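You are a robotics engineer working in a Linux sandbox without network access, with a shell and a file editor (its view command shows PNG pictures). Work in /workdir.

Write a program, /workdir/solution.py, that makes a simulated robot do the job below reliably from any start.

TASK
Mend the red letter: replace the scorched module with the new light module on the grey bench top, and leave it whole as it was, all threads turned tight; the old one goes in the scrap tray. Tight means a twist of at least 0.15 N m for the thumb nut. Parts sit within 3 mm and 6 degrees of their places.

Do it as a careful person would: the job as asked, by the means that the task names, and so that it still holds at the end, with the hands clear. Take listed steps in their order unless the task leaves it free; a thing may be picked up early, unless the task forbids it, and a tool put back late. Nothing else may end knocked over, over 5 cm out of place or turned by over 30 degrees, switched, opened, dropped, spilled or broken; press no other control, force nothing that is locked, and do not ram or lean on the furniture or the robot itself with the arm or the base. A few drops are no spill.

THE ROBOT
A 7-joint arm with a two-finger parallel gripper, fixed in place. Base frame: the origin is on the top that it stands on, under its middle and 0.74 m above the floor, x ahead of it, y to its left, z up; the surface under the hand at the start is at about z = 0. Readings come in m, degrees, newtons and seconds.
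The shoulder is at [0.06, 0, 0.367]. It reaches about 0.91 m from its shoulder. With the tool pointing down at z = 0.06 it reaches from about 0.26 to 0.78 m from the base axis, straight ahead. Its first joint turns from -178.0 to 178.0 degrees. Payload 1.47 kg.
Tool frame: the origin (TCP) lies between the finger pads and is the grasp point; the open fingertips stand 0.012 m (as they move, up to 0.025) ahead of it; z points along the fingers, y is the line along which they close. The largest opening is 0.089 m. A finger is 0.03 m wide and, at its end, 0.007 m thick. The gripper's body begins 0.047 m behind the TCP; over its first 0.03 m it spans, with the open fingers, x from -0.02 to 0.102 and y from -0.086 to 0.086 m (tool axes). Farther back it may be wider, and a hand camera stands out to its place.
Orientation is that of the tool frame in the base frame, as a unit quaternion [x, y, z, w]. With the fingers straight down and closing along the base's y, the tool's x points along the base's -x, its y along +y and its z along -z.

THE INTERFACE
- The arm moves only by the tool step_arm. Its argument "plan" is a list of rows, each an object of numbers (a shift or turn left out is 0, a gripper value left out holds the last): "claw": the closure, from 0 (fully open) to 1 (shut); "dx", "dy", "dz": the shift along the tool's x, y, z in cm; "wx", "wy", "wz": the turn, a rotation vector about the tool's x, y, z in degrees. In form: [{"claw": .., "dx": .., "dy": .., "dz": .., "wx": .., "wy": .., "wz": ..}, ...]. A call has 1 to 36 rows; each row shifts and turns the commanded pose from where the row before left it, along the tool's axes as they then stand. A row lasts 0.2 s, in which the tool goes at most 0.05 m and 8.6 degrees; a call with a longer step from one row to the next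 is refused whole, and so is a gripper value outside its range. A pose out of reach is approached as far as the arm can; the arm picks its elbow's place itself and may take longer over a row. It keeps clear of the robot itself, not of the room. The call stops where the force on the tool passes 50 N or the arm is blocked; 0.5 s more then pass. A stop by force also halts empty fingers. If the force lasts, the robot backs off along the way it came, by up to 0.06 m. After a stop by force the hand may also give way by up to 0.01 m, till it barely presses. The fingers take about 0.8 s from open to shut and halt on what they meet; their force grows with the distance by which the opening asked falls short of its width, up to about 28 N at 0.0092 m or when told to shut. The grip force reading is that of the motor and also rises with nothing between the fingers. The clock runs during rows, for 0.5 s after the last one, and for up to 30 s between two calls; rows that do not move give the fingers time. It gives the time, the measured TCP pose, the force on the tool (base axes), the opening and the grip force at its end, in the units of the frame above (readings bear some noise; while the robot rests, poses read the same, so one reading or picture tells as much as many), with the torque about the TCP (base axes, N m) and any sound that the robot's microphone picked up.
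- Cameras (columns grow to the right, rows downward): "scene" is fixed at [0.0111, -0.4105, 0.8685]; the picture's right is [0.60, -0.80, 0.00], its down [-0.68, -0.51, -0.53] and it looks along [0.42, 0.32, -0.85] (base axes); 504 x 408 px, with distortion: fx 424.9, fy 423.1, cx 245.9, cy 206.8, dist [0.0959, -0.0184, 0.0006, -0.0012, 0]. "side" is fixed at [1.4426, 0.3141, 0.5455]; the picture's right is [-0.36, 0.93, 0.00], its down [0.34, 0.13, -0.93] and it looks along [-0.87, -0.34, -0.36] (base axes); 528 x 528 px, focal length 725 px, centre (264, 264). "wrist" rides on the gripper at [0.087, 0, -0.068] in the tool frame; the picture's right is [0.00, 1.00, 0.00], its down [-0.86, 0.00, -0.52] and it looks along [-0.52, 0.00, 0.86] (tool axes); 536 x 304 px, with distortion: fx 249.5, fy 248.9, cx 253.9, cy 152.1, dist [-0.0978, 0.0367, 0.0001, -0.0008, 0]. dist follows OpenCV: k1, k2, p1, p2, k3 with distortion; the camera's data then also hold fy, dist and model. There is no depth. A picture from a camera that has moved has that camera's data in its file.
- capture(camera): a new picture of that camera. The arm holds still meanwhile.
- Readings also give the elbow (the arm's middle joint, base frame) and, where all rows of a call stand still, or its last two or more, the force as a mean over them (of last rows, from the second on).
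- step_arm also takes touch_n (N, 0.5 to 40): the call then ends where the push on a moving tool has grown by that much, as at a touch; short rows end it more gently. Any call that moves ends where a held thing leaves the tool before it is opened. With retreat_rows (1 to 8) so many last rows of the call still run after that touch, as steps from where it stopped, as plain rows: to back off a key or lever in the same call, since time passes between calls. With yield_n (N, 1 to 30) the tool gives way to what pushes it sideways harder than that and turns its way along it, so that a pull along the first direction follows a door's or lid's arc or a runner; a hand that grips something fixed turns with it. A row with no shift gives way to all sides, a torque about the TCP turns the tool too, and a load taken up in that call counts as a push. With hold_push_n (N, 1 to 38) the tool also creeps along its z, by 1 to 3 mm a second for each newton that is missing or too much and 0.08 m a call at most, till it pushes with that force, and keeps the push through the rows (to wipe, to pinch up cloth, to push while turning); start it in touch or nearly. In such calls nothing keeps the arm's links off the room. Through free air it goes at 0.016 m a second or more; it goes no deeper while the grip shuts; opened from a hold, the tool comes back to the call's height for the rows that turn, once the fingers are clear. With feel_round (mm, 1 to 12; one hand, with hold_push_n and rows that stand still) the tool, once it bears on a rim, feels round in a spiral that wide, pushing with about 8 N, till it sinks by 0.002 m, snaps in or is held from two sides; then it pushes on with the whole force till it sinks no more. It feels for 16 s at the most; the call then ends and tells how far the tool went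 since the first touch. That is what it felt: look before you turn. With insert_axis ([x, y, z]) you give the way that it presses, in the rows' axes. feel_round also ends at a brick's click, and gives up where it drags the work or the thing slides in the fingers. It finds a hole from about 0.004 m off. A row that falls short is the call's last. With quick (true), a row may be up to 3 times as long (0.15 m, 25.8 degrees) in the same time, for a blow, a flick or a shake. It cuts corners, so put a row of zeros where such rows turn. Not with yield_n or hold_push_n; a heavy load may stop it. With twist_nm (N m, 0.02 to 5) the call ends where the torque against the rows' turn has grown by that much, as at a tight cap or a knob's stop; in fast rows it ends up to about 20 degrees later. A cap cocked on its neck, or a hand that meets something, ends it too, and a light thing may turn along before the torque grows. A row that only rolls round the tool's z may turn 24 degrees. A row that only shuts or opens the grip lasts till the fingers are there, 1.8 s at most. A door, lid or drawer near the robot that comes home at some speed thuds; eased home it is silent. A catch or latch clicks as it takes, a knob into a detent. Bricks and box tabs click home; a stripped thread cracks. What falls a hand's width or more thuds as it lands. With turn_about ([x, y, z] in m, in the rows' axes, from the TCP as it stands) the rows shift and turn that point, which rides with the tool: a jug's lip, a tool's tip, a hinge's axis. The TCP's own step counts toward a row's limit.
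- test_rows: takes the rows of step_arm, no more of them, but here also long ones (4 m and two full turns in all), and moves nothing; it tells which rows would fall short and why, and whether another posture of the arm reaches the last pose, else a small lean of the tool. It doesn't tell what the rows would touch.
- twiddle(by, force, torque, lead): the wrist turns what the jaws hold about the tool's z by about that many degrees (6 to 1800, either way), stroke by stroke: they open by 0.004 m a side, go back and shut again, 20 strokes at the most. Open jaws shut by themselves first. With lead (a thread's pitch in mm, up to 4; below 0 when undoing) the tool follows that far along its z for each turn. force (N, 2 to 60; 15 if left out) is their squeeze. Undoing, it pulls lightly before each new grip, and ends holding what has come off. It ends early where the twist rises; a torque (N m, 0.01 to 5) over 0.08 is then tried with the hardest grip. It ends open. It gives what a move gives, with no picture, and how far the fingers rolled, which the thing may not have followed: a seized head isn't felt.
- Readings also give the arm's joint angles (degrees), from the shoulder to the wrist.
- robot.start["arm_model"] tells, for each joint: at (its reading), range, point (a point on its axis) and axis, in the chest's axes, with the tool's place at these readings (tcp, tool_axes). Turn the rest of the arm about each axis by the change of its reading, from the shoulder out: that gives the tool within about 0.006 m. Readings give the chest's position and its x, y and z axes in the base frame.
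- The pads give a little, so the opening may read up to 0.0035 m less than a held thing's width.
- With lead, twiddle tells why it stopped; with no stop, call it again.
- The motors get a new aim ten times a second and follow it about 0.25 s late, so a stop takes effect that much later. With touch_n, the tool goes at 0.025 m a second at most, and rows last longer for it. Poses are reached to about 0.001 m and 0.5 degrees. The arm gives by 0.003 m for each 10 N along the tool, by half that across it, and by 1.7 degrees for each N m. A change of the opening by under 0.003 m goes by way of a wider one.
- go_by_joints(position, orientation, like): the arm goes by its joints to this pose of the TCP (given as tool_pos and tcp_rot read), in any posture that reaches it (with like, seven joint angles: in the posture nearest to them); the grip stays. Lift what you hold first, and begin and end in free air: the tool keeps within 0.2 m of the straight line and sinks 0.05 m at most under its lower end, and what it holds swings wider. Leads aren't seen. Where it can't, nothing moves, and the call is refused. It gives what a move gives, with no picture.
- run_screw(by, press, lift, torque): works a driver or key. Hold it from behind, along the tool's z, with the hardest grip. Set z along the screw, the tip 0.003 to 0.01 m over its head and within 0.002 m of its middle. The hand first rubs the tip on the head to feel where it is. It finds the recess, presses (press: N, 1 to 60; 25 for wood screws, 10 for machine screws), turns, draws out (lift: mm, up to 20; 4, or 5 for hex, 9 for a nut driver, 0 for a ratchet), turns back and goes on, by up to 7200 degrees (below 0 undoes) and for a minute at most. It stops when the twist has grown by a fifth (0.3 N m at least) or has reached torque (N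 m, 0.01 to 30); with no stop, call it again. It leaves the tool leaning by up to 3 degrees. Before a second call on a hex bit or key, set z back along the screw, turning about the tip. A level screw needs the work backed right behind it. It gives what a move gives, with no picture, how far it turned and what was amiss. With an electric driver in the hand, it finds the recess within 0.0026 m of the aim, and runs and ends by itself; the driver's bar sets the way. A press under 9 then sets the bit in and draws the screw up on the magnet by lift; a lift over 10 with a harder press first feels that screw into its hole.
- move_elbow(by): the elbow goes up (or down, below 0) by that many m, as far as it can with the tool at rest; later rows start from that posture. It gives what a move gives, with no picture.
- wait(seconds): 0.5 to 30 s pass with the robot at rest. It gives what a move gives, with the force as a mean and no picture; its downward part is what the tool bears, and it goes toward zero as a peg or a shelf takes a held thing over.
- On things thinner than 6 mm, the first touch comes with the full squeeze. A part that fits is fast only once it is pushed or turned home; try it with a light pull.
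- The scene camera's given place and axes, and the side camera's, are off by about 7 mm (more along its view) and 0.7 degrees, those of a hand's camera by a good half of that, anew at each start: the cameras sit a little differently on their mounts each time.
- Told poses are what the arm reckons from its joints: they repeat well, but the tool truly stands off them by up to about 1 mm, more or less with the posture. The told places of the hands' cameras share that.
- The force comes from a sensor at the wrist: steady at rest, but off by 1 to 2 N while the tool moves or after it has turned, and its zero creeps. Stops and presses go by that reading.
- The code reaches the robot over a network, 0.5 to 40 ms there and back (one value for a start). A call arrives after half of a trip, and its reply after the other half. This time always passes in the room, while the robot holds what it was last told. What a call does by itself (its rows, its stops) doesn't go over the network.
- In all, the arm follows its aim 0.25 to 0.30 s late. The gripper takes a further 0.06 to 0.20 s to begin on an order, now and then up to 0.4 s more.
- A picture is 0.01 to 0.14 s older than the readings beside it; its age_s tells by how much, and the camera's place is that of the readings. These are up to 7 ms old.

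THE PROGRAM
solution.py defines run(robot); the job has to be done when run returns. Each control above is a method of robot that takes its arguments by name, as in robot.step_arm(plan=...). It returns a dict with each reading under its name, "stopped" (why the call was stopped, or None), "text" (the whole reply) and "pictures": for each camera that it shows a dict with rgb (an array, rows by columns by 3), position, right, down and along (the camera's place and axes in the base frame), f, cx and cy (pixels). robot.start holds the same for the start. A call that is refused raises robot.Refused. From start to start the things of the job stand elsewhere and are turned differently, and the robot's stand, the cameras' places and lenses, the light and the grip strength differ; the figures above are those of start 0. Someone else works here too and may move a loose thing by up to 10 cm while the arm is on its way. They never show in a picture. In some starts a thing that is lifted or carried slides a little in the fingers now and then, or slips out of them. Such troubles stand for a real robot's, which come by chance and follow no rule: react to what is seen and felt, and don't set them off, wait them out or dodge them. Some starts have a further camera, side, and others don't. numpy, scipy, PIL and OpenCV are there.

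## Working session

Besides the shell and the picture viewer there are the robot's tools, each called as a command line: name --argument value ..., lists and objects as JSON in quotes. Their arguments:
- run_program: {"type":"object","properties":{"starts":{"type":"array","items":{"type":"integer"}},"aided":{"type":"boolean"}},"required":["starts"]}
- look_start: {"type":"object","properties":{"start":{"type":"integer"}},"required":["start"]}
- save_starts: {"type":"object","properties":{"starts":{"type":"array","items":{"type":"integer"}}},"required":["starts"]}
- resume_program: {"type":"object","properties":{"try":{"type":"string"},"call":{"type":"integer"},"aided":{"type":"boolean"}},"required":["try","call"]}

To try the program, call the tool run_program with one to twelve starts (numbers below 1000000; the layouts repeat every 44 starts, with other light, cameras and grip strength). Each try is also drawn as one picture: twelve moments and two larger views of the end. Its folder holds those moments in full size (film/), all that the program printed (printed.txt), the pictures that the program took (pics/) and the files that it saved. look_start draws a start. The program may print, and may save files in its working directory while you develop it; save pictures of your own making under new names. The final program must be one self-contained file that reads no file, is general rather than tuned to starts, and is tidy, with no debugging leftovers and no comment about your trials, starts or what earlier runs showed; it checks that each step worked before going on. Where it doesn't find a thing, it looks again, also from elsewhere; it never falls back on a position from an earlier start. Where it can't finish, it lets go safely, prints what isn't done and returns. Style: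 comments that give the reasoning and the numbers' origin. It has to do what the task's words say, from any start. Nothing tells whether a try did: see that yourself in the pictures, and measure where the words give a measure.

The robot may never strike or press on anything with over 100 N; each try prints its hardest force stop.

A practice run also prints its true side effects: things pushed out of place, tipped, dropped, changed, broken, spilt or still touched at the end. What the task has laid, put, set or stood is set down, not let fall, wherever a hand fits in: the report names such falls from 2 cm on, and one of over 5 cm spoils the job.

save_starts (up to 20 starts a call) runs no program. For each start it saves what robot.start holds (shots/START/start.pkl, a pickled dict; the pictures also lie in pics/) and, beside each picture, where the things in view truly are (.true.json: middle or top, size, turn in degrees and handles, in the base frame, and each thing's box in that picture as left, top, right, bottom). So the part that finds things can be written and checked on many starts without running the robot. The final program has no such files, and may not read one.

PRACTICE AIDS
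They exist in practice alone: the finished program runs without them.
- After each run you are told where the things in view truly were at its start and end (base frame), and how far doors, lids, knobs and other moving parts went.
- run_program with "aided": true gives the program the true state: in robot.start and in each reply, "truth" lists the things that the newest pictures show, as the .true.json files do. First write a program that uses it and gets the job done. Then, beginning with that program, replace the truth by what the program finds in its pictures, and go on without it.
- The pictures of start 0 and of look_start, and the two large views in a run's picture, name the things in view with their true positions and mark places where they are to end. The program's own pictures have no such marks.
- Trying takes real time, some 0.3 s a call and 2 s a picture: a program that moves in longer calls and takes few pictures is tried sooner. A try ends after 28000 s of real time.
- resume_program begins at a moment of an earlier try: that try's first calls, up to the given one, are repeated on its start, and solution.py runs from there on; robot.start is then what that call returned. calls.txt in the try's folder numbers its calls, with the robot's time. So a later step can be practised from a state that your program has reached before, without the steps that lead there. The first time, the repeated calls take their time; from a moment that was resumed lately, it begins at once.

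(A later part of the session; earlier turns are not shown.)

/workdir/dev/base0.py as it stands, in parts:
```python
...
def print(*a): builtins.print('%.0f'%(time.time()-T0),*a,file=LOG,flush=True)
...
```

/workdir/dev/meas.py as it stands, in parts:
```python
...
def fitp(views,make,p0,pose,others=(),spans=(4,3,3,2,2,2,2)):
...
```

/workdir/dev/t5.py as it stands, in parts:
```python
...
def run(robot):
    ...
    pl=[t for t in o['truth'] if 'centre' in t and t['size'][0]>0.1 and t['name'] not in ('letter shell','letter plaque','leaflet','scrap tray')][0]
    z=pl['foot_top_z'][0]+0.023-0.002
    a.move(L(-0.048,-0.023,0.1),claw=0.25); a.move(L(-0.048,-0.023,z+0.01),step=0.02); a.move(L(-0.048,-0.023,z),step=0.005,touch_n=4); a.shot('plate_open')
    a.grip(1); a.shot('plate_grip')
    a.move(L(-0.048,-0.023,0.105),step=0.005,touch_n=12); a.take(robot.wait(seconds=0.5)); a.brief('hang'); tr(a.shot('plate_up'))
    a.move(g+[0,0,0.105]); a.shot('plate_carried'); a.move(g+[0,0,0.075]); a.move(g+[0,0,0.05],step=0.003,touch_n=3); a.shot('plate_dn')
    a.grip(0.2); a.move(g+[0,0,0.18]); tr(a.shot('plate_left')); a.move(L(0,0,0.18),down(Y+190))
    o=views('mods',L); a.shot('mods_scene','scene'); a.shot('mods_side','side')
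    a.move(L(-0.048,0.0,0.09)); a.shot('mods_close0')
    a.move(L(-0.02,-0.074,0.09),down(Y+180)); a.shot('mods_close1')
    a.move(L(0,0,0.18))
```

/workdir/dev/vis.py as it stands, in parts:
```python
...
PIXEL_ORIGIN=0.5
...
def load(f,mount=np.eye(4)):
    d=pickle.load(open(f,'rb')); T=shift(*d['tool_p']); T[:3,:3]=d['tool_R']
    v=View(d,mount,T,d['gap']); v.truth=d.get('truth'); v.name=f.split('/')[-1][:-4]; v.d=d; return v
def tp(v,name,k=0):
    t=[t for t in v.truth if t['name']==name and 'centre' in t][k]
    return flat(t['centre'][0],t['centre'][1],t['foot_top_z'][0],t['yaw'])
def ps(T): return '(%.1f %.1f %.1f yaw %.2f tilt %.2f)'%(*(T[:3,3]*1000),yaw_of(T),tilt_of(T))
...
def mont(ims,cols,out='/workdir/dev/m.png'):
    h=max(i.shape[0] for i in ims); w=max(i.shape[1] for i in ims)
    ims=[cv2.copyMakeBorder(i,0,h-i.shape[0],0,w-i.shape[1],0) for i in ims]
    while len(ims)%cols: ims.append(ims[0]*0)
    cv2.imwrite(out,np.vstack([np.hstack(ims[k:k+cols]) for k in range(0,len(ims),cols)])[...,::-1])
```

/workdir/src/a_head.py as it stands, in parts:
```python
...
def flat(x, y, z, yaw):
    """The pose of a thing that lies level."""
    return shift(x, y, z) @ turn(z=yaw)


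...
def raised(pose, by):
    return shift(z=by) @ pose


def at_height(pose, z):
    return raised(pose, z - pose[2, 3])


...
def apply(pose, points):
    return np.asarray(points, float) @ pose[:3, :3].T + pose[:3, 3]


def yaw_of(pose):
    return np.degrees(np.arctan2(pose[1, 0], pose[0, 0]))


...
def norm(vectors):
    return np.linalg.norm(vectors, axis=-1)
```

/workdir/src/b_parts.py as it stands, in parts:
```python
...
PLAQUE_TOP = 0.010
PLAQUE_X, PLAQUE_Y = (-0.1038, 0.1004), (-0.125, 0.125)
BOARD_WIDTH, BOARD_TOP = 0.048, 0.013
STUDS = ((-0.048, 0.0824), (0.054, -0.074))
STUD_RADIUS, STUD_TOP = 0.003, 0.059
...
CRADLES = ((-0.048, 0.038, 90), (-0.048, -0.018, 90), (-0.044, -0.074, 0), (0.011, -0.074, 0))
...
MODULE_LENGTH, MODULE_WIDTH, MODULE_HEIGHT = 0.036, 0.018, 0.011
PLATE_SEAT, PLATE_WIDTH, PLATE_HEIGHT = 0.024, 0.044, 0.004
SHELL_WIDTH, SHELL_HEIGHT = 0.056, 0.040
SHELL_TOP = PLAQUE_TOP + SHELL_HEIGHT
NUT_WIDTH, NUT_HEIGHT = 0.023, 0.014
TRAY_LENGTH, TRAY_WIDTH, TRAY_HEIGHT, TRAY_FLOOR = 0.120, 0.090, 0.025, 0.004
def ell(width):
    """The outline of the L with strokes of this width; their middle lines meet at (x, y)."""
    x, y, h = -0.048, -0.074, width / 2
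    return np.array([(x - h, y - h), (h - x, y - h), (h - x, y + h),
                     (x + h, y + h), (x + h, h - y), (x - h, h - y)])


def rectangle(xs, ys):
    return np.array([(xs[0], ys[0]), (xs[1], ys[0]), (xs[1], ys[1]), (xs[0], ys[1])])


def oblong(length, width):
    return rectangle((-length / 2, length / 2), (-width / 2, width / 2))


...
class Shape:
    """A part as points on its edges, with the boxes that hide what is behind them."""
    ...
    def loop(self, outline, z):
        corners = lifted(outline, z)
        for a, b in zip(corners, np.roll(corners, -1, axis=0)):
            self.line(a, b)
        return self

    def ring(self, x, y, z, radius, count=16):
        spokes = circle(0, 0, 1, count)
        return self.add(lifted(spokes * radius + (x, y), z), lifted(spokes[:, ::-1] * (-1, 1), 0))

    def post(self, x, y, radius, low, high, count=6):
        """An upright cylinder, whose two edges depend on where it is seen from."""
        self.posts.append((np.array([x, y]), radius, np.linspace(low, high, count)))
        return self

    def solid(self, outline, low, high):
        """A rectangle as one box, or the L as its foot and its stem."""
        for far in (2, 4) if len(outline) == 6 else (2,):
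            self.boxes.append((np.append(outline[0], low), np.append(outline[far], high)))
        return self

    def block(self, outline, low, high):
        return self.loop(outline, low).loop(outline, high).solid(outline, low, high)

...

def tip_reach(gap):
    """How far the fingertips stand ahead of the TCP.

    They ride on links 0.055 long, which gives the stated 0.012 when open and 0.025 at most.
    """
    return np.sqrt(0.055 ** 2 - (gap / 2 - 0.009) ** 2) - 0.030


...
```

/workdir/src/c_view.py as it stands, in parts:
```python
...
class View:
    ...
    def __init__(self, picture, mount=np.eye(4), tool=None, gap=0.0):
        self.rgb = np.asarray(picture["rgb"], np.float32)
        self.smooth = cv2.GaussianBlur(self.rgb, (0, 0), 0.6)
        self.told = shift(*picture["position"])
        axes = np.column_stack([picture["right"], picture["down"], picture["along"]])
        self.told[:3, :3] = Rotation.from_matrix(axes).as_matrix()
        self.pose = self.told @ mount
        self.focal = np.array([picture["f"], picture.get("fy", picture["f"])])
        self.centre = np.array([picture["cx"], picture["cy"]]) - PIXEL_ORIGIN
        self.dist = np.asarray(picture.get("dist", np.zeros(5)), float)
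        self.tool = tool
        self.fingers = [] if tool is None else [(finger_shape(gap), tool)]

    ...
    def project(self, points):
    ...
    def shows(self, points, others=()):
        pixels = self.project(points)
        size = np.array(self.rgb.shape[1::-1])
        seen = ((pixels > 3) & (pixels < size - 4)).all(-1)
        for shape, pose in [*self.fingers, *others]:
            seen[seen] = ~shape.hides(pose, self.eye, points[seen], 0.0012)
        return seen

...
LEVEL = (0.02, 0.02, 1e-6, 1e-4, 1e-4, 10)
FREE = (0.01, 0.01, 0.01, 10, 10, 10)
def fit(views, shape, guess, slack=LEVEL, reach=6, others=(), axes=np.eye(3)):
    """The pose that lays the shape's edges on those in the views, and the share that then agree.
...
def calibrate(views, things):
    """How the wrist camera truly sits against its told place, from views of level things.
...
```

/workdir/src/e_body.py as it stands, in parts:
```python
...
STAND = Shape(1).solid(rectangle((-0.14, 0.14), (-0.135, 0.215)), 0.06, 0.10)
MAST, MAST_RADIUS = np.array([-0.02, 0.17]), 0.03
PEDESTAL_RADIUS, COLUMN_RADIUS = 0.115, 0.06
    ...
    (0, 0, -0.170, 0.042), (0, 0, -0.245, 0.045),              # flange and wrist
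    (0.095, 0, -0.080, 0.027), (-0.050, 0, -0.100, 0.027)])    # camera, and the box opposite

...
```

View /workdir/dev/m2.png

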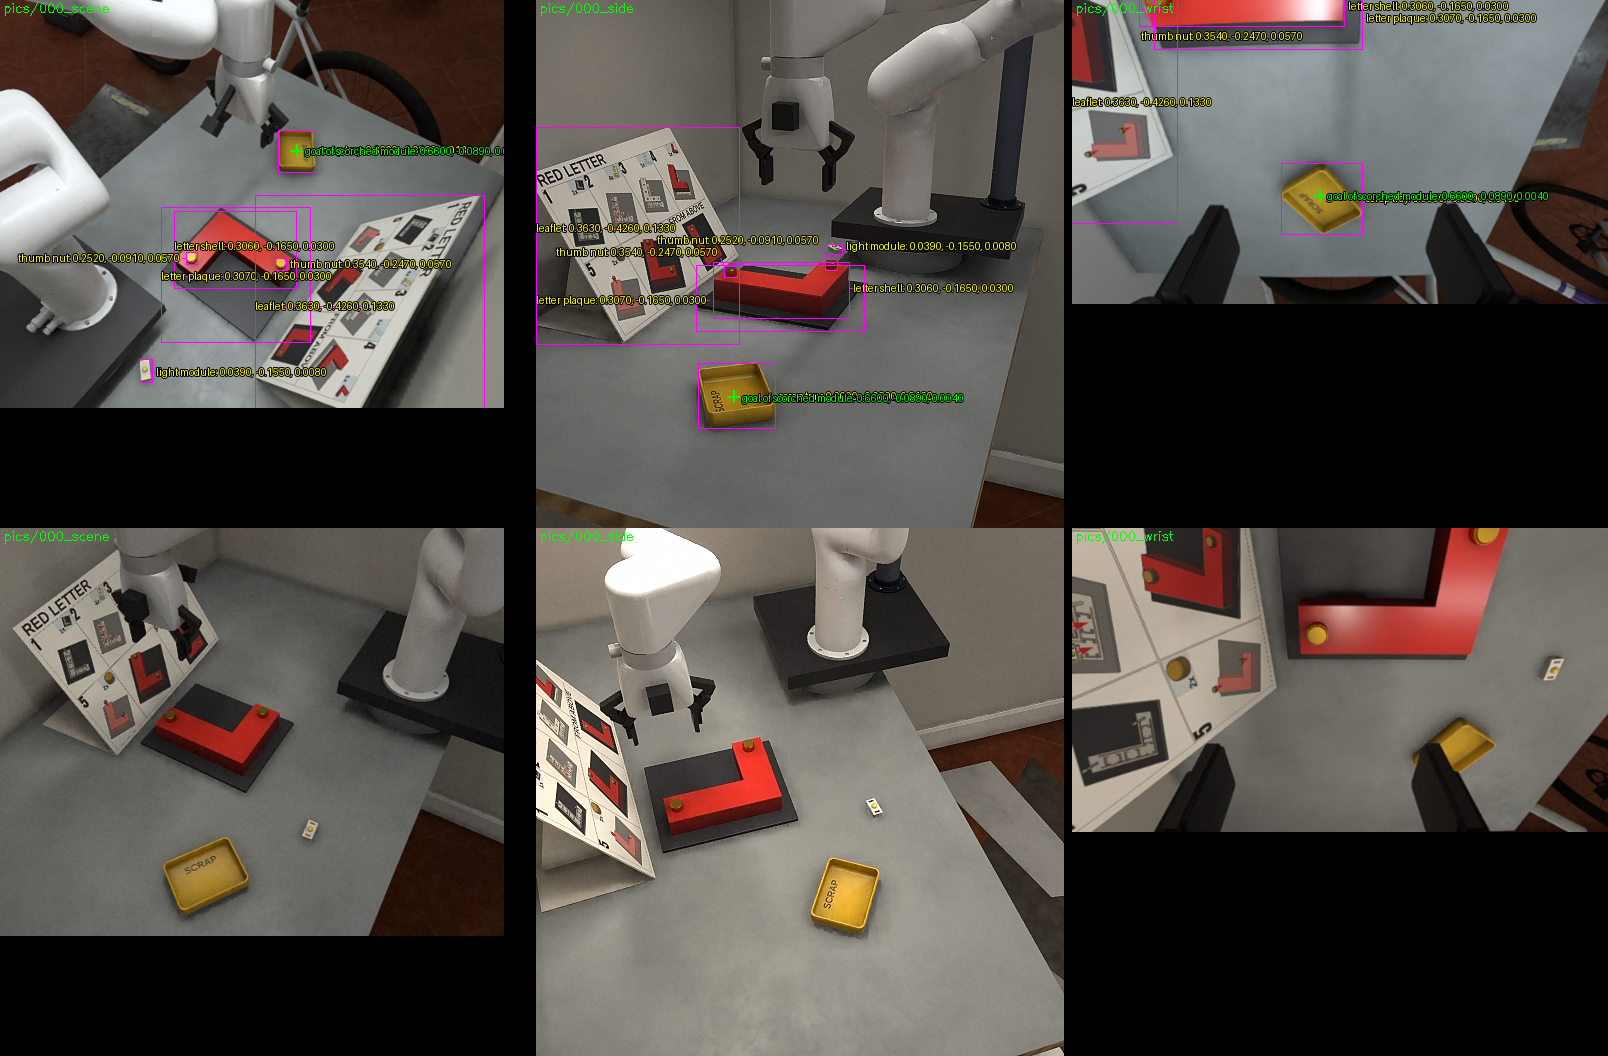

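```bash
cd /workdir && tail -3 runs/009_start18/calls.txt | cut -c1-200; tail -14 runs/009_start18/log.txt | cut -c1-200; python - <<'E'
exec(open('dev/vis.py').read())
import glob
vs=[load('runs/009_start18/s_nonut%d.pkl'%i) for i in range(5)]
SHELL=Shape(0.004).block(ell(SHELL_WIDTH),PLAQUE_TOP,SHELL_TOP); PLQ=Shape(0.006).block(rectangle(PLAQUE_X,PLAQUE_Y),0,PLAQUE_TOP)
g=at_height(tp(vs[1],'letter shell'),0)
m,poses=calibrate(vs,[(SHELL,g),(PLQ,g)])
print(ps(g),[ps(p) for p in poses]); print(np.round(m,6).tolist())
d=pickle.load(open('shots/18/start.pkl','rb')); print({k:v for k,v in d.items() if k not in('pictures','text')})
print(load('runs/009_start18/s_mods1.pkl').truth)
E
```

```text
121 224.4 s step_arm
122 224.5 s capture
123 225.6 s step_arm
330    T light module [0.425, -0.049, 0.008] [0.036, 0.018, 0.016] 5.0 0 [0.0, 0.017]
330    T light module [0.347, -0.239, 0.021] [0.036, 0.018, 0.016] -180.0 0 [0.013, 0.03]
330    T light module [0.292, -0.239, 0.021] [0.036, 0.018, 0.016] -180.0 0 [0.013, 0.03]
330    T reflector plate [0.55, -0.361, 0.042] [0.14, 0.192, 0.004] -180.0 0 [0.04, 0.044]
330    T letter shell [0.551, -0.36, 0.02] [0.152, 0.204, 0.04] -180.0 0 [0.0, 0.04]
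330    T thumb nut [0.241, -0.394, 0.017] [0.023, 0.023, 0.014] -49.0 0 [0.01, 0.024]
330    T thumb nut [0.239, -0.334, 0.017] [0.023, 0.023, 0.014] -49.0 0 [0.01, 0.024]
330    T scorched module [0.351, -0.295, 0.021] [0.036, 0.018, 0.016] -90.0 0 [0.013, 0.03]
330    T letter plaque [0.305, -0.313, 0.03] [0.205, 0.25, 0.059] -180.0 0 [0.0, 0.059]
330    T leaflet [0.253, -0.567, 0.133] [0.42, 0.193, 0.265] -177.0 0 [0.0, 0.265]
330    T scrap tray [0.589, -0.162, 0.013] [0.12, 0.09, 0.025] 146.0 0 [0.0, 0.025]
332 move [ 0.351 -0.313  0.09 ] t 221.5 p [ 0.3507 -0.3123  0.0898] F [0.6, 0.5, 0.1] T [-0.09, 0.09, 0.0] gap 0.0888 0.0 
335 move [ 0.323 -0.239  0.09 ] t 224.4 p [ 0.3224 -0.2382  0.0897] F [-0.1, 0.1, 0.2] T [-0.04, 0.02, 0.01] gap 0.0888 0.1 
336 move [ 0.303 -0.313  0.18 ] t 225.6 p [ 0.3022 -0.3127  0.1799] F [0.1, -0.1, -0.2] T [-0.02, 0.05, -0.01] gap 0.0888 0.1 
(303.0 -313.0 0.0 yaw -180.00 tilt 0.00) ['(303.9 -313.6 0.0 yaw 179.81 tilt 0.00)', '(304.0 -313.6 -0.0 yaw 179.80 tilt 0.00)']
[[0.999972, -0.006675, -0.003501, 0.002362], [0.006689, 0.999969, 0.00416, -0.008203], [0.003473, -0.004183, 0.999985, -0.004413], [0.0, 0.0, 0.0, 1.0]]
{'stopped': None, 'clock': 0.0, 'tool_pos': [0.3526, -0.3896, 0.2484], 'tcp_rot': [0.0, 1.0, -0.001, 0.0], 'ft_force': [0.0, 0.0, 0.0], 'wrist_torque': [0.0, 0.0, 0.0], 'finger_gap': 0.0888, 'finger_force': 0.0, 'joint angles': [-48.8, 8.5, -4.5, 120.3, 0.8, 51.2, 126.3], 'elbow': [0.1198, -0.0738, 0.649], 'chest position': [0.0001, 0.0001, 0.3672], 'chest axes': [[1.0, 0.0, 0.0], [0.0, 1.0, 0.0], [0.0, 0.0, 1.0]], 'arm_model': {'at': [-48.78, 8.53, -4.46, 120.25, 0.84, 51.16, 126.31], 'range': [[-175.0, 175.0], [-116.0, 118.0], [-175.0, 175.0], [-3.0, 181.0], [-175.0, 175.0], [-95.0, 178.0], [-175.0, 175.0]], 'point':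 [[0.06, 0.0, 0.0], [0.06, 0.0, 0.0], [0.0887, -0.0327, 0.2898], [0.1197, -0.0743, 0.282], [0.3074, -0.328, 0.128], [0.3074, -0.328, 0.128], [0.3524, -0.3894, 0.0311]], 'axis': [[0.0, 0.0, 1.0], [0.7522, 0.659, 0.0], [0.0978, -0.1116, 0.9889], [0.8005, 0.5992, -0.0115], [0.4614, -0.6286, -0.6261], [0.8061, 0.5918, -0.0001], [0.0007, -0.0012, -1.0]], 'slides': [False, False, False, False, False, False, False], 'tcp': [0.3525, -0.3896, -0.1187], 'tool_axes': [[-1.0, 0.0004, -0.0007], [0.0004, 1.0, -0.0012], [0.0007, -0.0012, -1.0]]}}
[{'name': 'light module', 'centre': [0.351, -0.351, 0.021], 'size': [0.036, 0.018, 0.016], 'yaw': -90.0, 'tilt': 0, 'foot_top_z': [0.013, 0.03]}, {'name': 'light module', 'centre': [0.425, -0.049, 0.008], 'size': [0.036, 0.018, 0.016], 'yaw': 5.0, 'tilt': 0, 'foot_top_z': [0.0, 0.017]}, {'name': 'light module', 'centre': [0.347, -0.239, 0.021], 'size': [0.036, 0.018, 0.016], 'yaw': -180.0, 'tilt': 0, 'foot_top_z': [0.013, 0.03]}, {'name': 'light module', 'centre': [0.292, -0.239, 0.021], 'size': [0.036, 0.018, 0.016], 'yaw': -180.0, 'tilt': 0, 'foot_top_z': [0.013, 0.03]}, {'name': 'reflector plate', 'centre': [0.55, -0.361, 0.042], 'size': [0.14, 0.192, 0.004], 'yaw': -180.0, 'tilt': 0, 'foot_top_z': [0.04, 0.044]}, {'name': 'letter shell', 'centre': [0.551, -0.36, 0.02], 'size': [0.152, 0.204, 0.04], 'yaw': -180.0, 'tilt': 0, 'foot_top_z': [0.0, 0.04]}, {'name': 'thumb nut', 'centre': [0.241, -0.394, 0.017], 'size': [0.023, 0.023, 0.014], 'yaw': -49.0, 'tilt': 0, 'foot_top_z': [0.01, 0.024]}, {'name': 'thumb nut', 'centre': [0.239, -0.334, 0.017], 'size': [0.023, 0.023, 0.014], 'yaw': -49.0, 'tilt': 0, 'foot_top_z': [0.01, 0.024]}, {'name': 'scorched module', 'centre': [0.351, -0.295, 0.021], 'size': [0.036, 0.018, 0.016], 'yaw': -90.0, 'tilt':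 0, 'foot_top_z': [0.013, 0.03]}, {'name': 'scrap tray', 'top': [0.589, -0.162, 0.004], 'size': [0.114, 0.084], 'yaw': 146.0}, {'name': 'letter plaque', 'centre': [0.305, -0.313, 0.03], 'size': [0.205, 0.25, 0.059], 'yaw': -180.0, 'tilt': 0, 'foot_top_z': [0.0, 0.059]}, {'name': 'leaflet', 'centre': [0.253, -0.567, 0.133], 'size': [0.42, 0.193, 0.265], 'yaw': -177.0, 'tilt': 0, 'foot_top_z': [0.0, 0.265]}, {'name': 'scrap tray', 'centre': [0.589, -0.162, 0.013], 'size': [0.12, 0.09, 0.025], 'yaw': 146.0, 'tilt': 0, 'foot_top_z': [0.0, 0.025]}]
```

```bash
cd /workdir && cat dev/meas.py | head -40; ls runs/005_start18/*.pkl | tr '\n' ' '; python - <<'E'
exec(open('dev/vis.py').read())
M=np.array([[0.999972, -0.006675, -0.003501, 0.002362], [0.006689, 0.999969, 0.00416, -0.008203], [0.003473, -0.004183, 0.999985, -0.004413], [0.0, 0.0, 0.0, 1.0]])
ims=[]
for f in sorted(glob.glob('runs/005_start18/s_*.pkl')):
    v=load(f,M)
    for P,s in (([0.425,-0.049,0.008],100),([0.589,-0.162,0.013],300)):
        P=np.array([P])
        if v.shows(P)[0] and norm(P[0]-v.eye)<0.33:
            c=v.project(P)[0]; im=cv2.resize(cv2.getRectSubPix(v.rgb.astype(np.uint8),(s,s),tuple(map(float,c))),(400,400),interpolation=cv2.INTER_CUBIC)
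            cv2.putText(im,v.name,(3,12),0,0.45,(255,255,0),1); ims.append(im)
for n,P in (('mods_close0',[0.351,-0.295,0.02]),('mods_close0',[0.347,-0.239,0.02]),('mods_close1',[0.347,-0.239,0.02]),('left0',[0.241,-0.394,0.017]),('dn0',[0.241,-0.394,0.017])):
    v=load('runs/009_start18/s_%s.pkl'%n,M); c=v.project(np.array(P)); ims.append(cv2.resize(cv2.getRectSubPix(v.rgb.astype(np.uint8),(100,100),tuple(map(float,c))),(400,400),interpolation=cv2.INTER_CUBIC))
print(len(ims)); mont(ims[:12],4)
E
```

```text
exec(open('/workdir/dev/vis.py').read())
SHELL=Shape(0.004).block(ell(SHELL_WIDTH),0,SHELL_HEIGHT)
PLQ=Shape(0.006).block(rectangle(PLAQUE_X,PLAQUE_Y),0,PLAQUE_TOP)
def fitp(views,make,p0,pose,others=(),spans=(4,3,3,2,2,2,2)):
    # fit shape parameters (mm) by matching
    p=np.array(p0,float)
    for sp in spans:
        R=[];S=[]
        for v in views:
            sh=make(p/1000); pts,sl,m=v.match(sh,pose,sp,others)
            if not len(pts): continue
            eye=apply(inv(pose),v.eye); P0=apply(pose,sh.edges(eye)[0]); idx=norm(pts[:,None]-P0[None]).argmin(1)
            J=np.stack([np.sum((apply(pose,make((p+1e-4*e)/1000).edges(eye)[0])[idx]-pts)*sl,1)/1e-4 for e in np.eye(len(p))],1)
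            r,s=weighted(J,m,sp); R.append(r); S.append(s)
        R.append(np.eye(len(p))*0.3); S.append(np.zeros(len(p)))
        p+=np.linalg.lstsq(np.vstack(R),np.concatenate(S),rcond=None)[0]
    return p,round(float(np.std(np.concatenate(S))),2)
if __name__=='__main__':
  for D in ('runs/009_start18','runs/009_start14'):
    vs=[load(f'{D}/s_nonut{i}.pkl') for i in range(5)]
    g=tp(vs[0],'letter shell'); t=time.time()
    mount,(ps_,pl)=calibrate(vs,[(SHELL,g),(PLQ,at_height(g,0))])
    print(time.time()-t,'mount',mount[:3,3]*1000,change(np.eye(4),mount)[1],ps(g),ps(ps_),ps(pl))
    for v in []:
        a,q=fit([v],SHELL,ps_,FREE,3); b,q2=fit([v],PLQ,pl,LEVEL,3,[(SHELL,ps_)]); print(v.name,ps(a),'%.2f'%q,ps(b),'%.2f'%q2, (inv(v.tool)@v.told)[:3,3]*1000, np.degrees(np.arcsin((inv(v.tool)@v.told)[0,2])).round(2))
    print('shell',fitp(vs,lambda p:Shape(0.00413).block(ell(p[0]),p[1],p[2]),[56,0,40],ps_))
    print('plaque',fitp(vs,lambda p:Shape(0.00613).block(rectangle(p[:2],p[2:4]),0,p[4]),[-101,104,-125,125,10],at_height(ps_,0),[(SHELL,ps_)]))
    for s in STUDS: print('stud',fitp(vs,lambda p:Shape(1).post(p[0],p[1],p[2],0.052,0.057),[s[0]*1e3,s[1]*1e3,3],pl))
    ms=[load(f,mount) for f in sorted(glob.glob(f'{D}/s_mods[0-9].pkl')+glob.glob(f'{D}/s_mods_close*.pkl'))]
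    INN=Shape(0.004).loop(ell(0.048),0.013).loop(rectangle(PLAQUE_X,PLAQUE_Y),0.01)
    for v in ms:
        a,q=fit([v],INN,pl,(.002,.002,.002,.2,.2,.2),3); v.pose=pl@inv(a)@v.pose
    def L6(p): return np.array([(p[0],p[1]),(p[2],p[1]),(p[2],p[3]),(p[4],p[3]),(p[4],p[5]),(p[0],p[5])])
    print('board',fitp(ms,lambda p:Shape(0.00413).loop(L6(p),p[6]),[-72,-98,72,-50,-24,98,13],pl))
    for s in STUDS:
        for lo,hi in ((.014,.022),(0.03,0.04),(.05,.057)): print('stud',lo,fitp(ms,lambda p:Shape(1).post(p[0],p[1],p[2],lo,hi),[s[0]*1e3,s[1]*1e3,3],pl))
    for c in CRADLES:
        P=pl@flat(c[0],c[1],0,c[2])
        print('mod',fitp(ms,lambda p:Shape(0.00213).loop(oblong(p[2],p[3])+p[:2],p[4]),[0,0,36,18,23.5],P,spans=(2,2,2,2)))
    pv=[load(f,mount) for f in sorted(glob.glob(f'{D}/s_plate[0-9].pkl')+glob.glob(f'{D}/s_plate_open.pkl'))]
runs/005_start18/s_atnut.pkl runs/005_start18/s_ov0.pkl runs/005_start18/s_tw1.pkl runs/005_start18/s_tw2.pkl runs/005_start18/s_v0.pkl runs/005_start18/s_v1.pkl runs/005_start18/s_v2.pkl runs/005_start18/s_v3.pkl runs/005_start18/s_v4.pkl runs/005_start18/s_v5.pkl 5
```

View /workdir/dev/m.png

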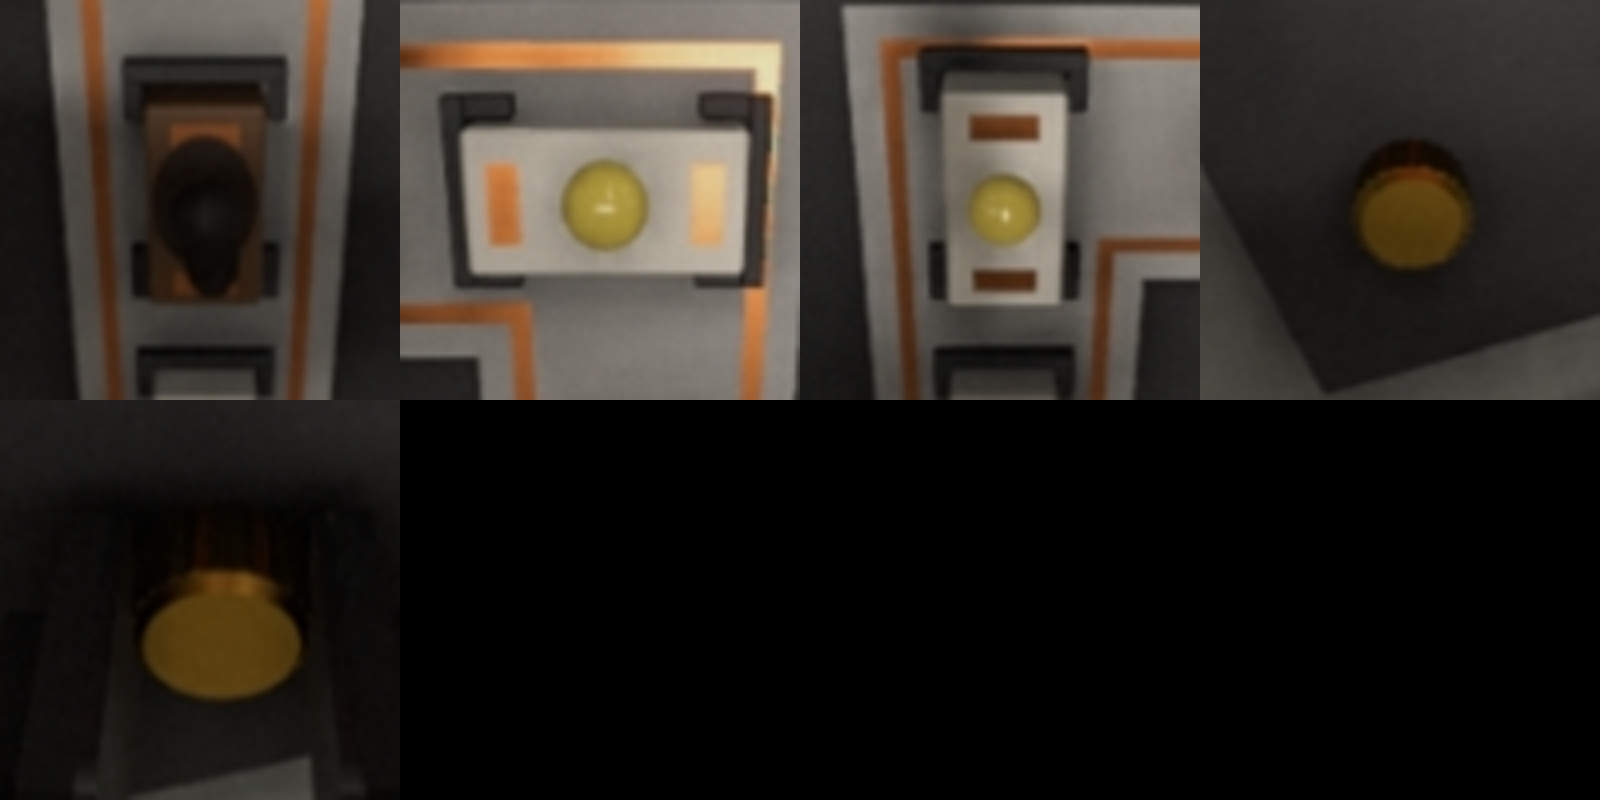

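```bash
cd /workdir && python - <<'E'
import re
s=open('src/c_view.py').read()
s=s.replace('''        self.centre = np.array([picture["cx"], picture["cy"]]) - PIXEL_ORIGIN
''','''        # The told centre counts from the picture's corner, OpenCV from the first pixel's middle.
        self.centre = np.array([picture["cx"], picture["cy"]]) - 0.5
''')
open('src/c_view.py','w').write(s)
s=open('src/e_body.py').read()
s=s.replace('np.array([-0.02, 0.17]), 0.03','np.array([-0.095, 0.17]), 0.03').replace('(0.095, 0, -0.080, 0.027)','(0.088, 0, -0.080, 0.027)')
open('src/e_body.py','w').write(s)
s=open('src/b_parts.py').read()
s=s.replace('''def tip_reach(gap):''','''def plaque_shape():
    return Shape(0.006).block(rectangle(PLAQUE_X, PLAQUE_Y), 0, PLAQUE_TOP)


def board_shape():
    """The plaque with the circuit board and the studs laid bare."""
    shape = plaque_shape().loop(ell(BOARD_WIDTH), BOARD_TOP)
    for x, y in STUDS:
        shape.post(x, y, STUD_RADIUS, PLATE_SEAT + 0.008, STUD_TOP - 0.003)
    return shape


def plate_shape():
    shape = Shape(0.004).loop(ell(PLATE_WIDTH), PLATE_HEIGHT).solid(ell(PLATE_WIDTH), 0, PLATE_HEIGHT)
    for x, y, _ in CRADLES:
        shape.ring(x, y, PLATE_HEIGHT, LENS_HOLE_RADIUS, 12)
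    return shape


PLAQUE, BOARD, PLATE = plaque_shape(), board_shape(), plate_shape()
SHELL = Shape(0.004).block(ell(SHELL_WIDTH), 0, SHELL_HEIGHT)
MODULE = (Shape(0.002).loop(oblong(MODULE_LENGTH, MODULE_WIDTH), MODULE_HEIGHT)
          .solid(oblong(MODULE_LENGTH, MODULE_WIDTH), 0, MODULE_HEIGHT))
NUT = Shape(1).ring(0, 0, NUT_HEIGHT, NUT_FACE_RADIUS, 32).solid(oblong(NUT_WIDTH, NUT_WIDTH), 0, NUT_HEIGHT)
TRAY = Shape(0.008).loop(oblong(TRAY_LENGTH, TRAY_WIDTH), TRAY_HEIGHT)


def tip_reach(gap):''')
s=s.replace('PLATE_SEAT, PLATE_WIDTH, PLATE_HEIGHT = 0.024, 0.044, 0.004','PLATE_SEAT, PLATE_WIDTH, PLATE_HEIGHT = 0.024, 0.044, 0.004\nLENS_RADIUS, LENS_HOLE_RADIUS = 0.0055, 0.0075')
s=s.replace('NUT_WIDTH, NUT_HEIGHT = 0.023, 0.014','NUT_WIDTH, NUT_HEIGHT, NUT_FACE_RADIUS = 0.023, 0.014, 0.0095')
open('src/b_parts.py','w').write(s)
E
cat > dev/q1.py <<'E'
exec(open('/workdir/dev/meas.py').read().split("if __name__")[0])
for D in ('runs/009_start18','runs/009_start14'):
    vs=[load(f'{D}/s_nonut{i}.pkl') for i in range(5)]
    g=tp(vs[0],'letter shell')
    M,(sh,pl)=calibrate(vs,[(SHELL,g),(PLAQUE,at_height(g,0))]); print(D,ps(sh),ps(pl))
    for k,py in enumerate((0.08,0.02)):
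        nv=vs+[load(f'{D}/s_{n}{k}.pkl',M) for n in ('dn','left')]
        c=min((tp(vs[1],'thumb nut',j) for j in (0,1)),key=lambda P:norm(P[:2,3]-apply(pl,[0.065,py,0])[:2]))
        c,q=fit(nv,NUT,c,LEVEL,6); print('nut',ps(c),q)
        print(fitp(nv,lambda p:Shape(1).ring(p[0],p[1],p[2],p[3],32),[0,0,14,9.5],c,spans=(3,2,2,2,2)))
    for n in ['mods%d'%i for i in range(5)]+['mods_close0','mods_close1']:
        v=load(f'{D}/s_{n}.pkl',M); a,q=fit([v],BOARD,pl,LEVEL,5); print(n,ps(a),'%.2f'%q,end=' | ')
        for c in CRADLES:
            P=a@flat(c[0],c[1],BOARD_TOP,c[2]); b,q=fit([v],MODULE,P,LEVEL,3); r=inv(P)@b; print('%.1f %.1f %.1f %.2f'%(r[0,3]*1e3,r[1,3]*1e3,yaw_of(r),q),end=' | ')
        print()
    for n in ['plate%d'%i for i in range(5)]+['plate_open','plate_grip']:
        v=load(f'{D}/s_{n}.pkl',M); a,q=fit([v],PLATE,raised(pl,PLATE_SEAT),LEVEL,5); b,q2=fit([v],PLATE,a,FREE,4); print(n,ps(a),'%.2f'%q,ps(b),'%.2f'%q2)
E
python dev/q1.py
```

```text
runs/009_start18 (303.9 -313.6 10.0 yaw 179.81 tilt 0.00) (304.0 -313.6 -0.0 yaw 179.80 tilt 0.00)
nut (241.0 -394.2 10.0 yaw -49.00 tilt 0.00) 0.6192660550458715
(array([ 0.04,  0.54, 14.64,  9.58]), 0.3)
nut (239.7 -334.8 10.0 yaw -49.00 tilt 0.00) 0.71875
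(array([ 0.02,  0.53, 14.59,  9.61]), 0.28)
mods0 (303.9 -314.1 -0.0 yaw 179.92 tilt 0.00) 1.00 | 0.2 -0.3 -0.3 1.00 | 0.3 -0.3 0.2 0.80 | 0.2 0.3 0.1 1.00 | -0.2 0.4 0.0 1.00 | 
mods1 (304.0 -314.1 -0.0 yaw 179.77 tilt 0.00) 0.98 | -0.2 -0.0 0.2 1.00 | 0.6 -0.3 -0.5 0.74 | 0.0 0.3 0.0 1.00 | -0.2 0.2 0.1 1.00 | 
mods2 (304.6 -314.7 -0.0 yaw 179.77 tilt 0.00) 0.99 | 0.0 0.4 -0.0 1.00 | -0.3 0.6 -0.3 0.85 | -0.3 -0.0 0.2 1.00 | -0.6 0.3 1.0 1.00 | 
mods3 (303.0 -313.2 -0.0 yaw 179.71 tilt 0.00) 0.76 | -1.2 0.2 0.1 1.00 | -0.7 0.6 -0.6 0.94 | -0.3 -0.3 0.0 1.00 | -0.8 -0.4 -0.4 0.98 | 
mods4 (304.0 -313.8 -0.0 yaw 179.73 tilt 0.00) 0.96 | -0.2 -0.1 -0.3 1.00 | -0.1 -0.5 0.2 0.85 | 0.2 -0.1 -0.4 1.00 | -0.3 -0.2 -0.0 1.00 | 
mods_close0 (303.6 -312.6 -0.0 yaw 179.95 tilt 0.00) 0.85 | -0.3 -0.2 -0.0 1.00 | 0.1 0.2 -0.2 0.94 | -0.2 0.1 -0.6 1.00 | -0.6 -0.0 -0.2 0.98 | 
mods_close1 (303.7 -313.7 -0.0 yaw 179.73 tilt 0.00) 0.74 | -0.8 0.0 0.1 1.00 | -0.3 -0.2 0.2 0.98 | -0.1 -0.1 -0.0 1.00 | -0.7 -0.2 0.2 1.00 | 
plate0 (304.0 -314.2 24.0 yaw 179.83 tilt 0.00) 0.99 (303.9 -315.0 25.3 yaw 179.79 tilt 0.54) 0.99
plate1 (303.9 -314.2 24.0 yaw 179.76 tilt 0.00) 0.99 (304.1 -314.4 24.6 yaw 179.73 tilt 0.33) 0.99
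plate2 (304.1 -314.1 24.0 yaw 179.63 tilt 0.00) 0.94 (304.6 -314.5 25.0 yaw 179.79 tilt 0.21) 1.00
plate3 (303.8 -314.1 24.0 yaw 179.75 tilt 0.00) 0.94 (303.9 -313.7 24.5 yaw 179.69 tilt 0.59) 0.98
plate4 (303.8 -313.7 24.0 yaw 179.65 tilt 0.00) 1.00 (303.8 -313.5 24.7 yaw 179.66 tilt 0.40) 1.00
plate_open (304.1 -313.7 24.0 yaw 179.78 tilt 0.00) 0.99 (304.1 -313.5 24.5 yaw 179.78 tilt 0.02) 0.98
plate_grip (303.7 -313.5 24.0 yaw 179.69 tilt 0.00) 1.00 (303.7 -313.3 24.4 yaw 179.67 tilt 0.08) 1.00
runs/009_start14 (305.0 -315.2 10.0 yaw -180.00 tilt 0.00) (305.0 -315.3 -0.0 yaw -179.94 tilt 0.00)
nut (240.3 -394.9 10.0 yaw -57.00 tilt 0.00) 0.6227272727272727
(array([ 0.16,  0.74, 14.87,  9.76]), 0.32)
nut (240.7 -336.2 10.0 yaw -74.00 tilt 0.00) 0.7857142857142857
(array([-0.4 ,  0.57, 14.86,  9.57]), 0.24)
mods0 (304.8 -315.7 -0.0 yaw -179.98 tilt 0.00) 0.98 | -0.7 -0.3 0.0 1.00 | -0.6 -0.4 0.7 0.85 | 0.3 -0.2 0.2 1.00 | -0.3 0.1 0.2 1.00 | 
mods1 (304.7 -315.1 -0.0 yaw -179.98 tilt 0.00) 0.99 | -0.5 -0.1 0.2 1.00 | 0.1 0.3 2.4 0.70 | -0.1 0.0 0.0 1.00 | -0.2 0.1 0.3 1.00 | 
mods2 (304.6 -315.2 -0.0 yaw 179.99 tilt 0.00) 0.88 | -0.3 0.4 -0.3 1.00 | -0.2 0.6 -0.1 0.93 | -0.5 0.3 0.1 1.00 | -0.8 0.7 0.3 1.00 | 
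mods3 (304.6 -315.4 -0.0 yaw 180.00 tilt 0.00) 0.95 | -0.6 -0.1 -0.1 1.00 | -0.5 0.1 0.1 0.96 | 0.1 -0.4 0.1 1.00 | -0.4 -0.3 -0.2 1.00 | 
mods4 (304.4 -315.5 -0.0 yaw 179.99 tilt 0.00) 0.97 | -0.5 -0.3 -0.1 1.00 | -0.2 -0.4 -0.2 0.85 | 0.0 -0.4 0.2 1.00 | -0.2 -0.2 0.2 1.00 | 
mods_close0 (304.9 -314.7 -0.0 yaw -179.94 tilt 0.00) 0.95 | -0.4 -0.2 0.1 1.00 | -0.0 -0.1 -0.1 0.85 | 0.1 -0.0 0.1 1.00 | -0.3 0.1 -0.1 1.00 | 
mods_close1 (304.7 -315.6 -0.0 yaw 179.99 tilt 0.00) 0.83 | -0.7 -0.6 -0.3 0.94 | -0.4 -0.2 0.0 1.00 | 0.1 -0.5 0.2 1.00 | -0.3 -0.3 0.1 1.00 | 
plate0 (304.9 -315.4 24.0 yaw -179.95 tilt 0.00) 0.99 (304.8 -315.8 24.9 yaw 180.00 tilt 0.49) 0.99
plate1 (304.9 -315.2 24.0 yaw -179.97 tilt 0.00) 0.98 (305.0 -315.3 24.6 yaw -179.96 tilt 0.20) 0.99
plate2 (305.0 -314.8 24.0 yaw 179.95 tilt 0.00) 0.99 (305.2 -314.9 24.6 yaw -179.92 tilt 0.26) 0.99
plate3 (305.2 -315.2 24.0 yaw -179.92 tilt 0.00) 0.97 (305.3 -314.7 24.9 yaw -179.96 tilt 0.46) 1.00
plate4 (304.7 -315.3 24.0 yaw 179.99 tilt 0.00) 1.00 (304.6 -315.2 24.6 yaw -179.99 tilt 0.34) 0.99
plate_open (305.3 -315.0 24.0 yaw -179.99 tilt 0.00) 0.98 (305.3 -314.8 24.7 yaw -180.00 tilt 0.11) 1.00
plate_grip (304.3 -314.9 24.0 yaw -179.97 tilt 0.00) 0.99 (304.3 -314.8 24.7 yaw 179.99 tilt 0.19) 0.99
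```

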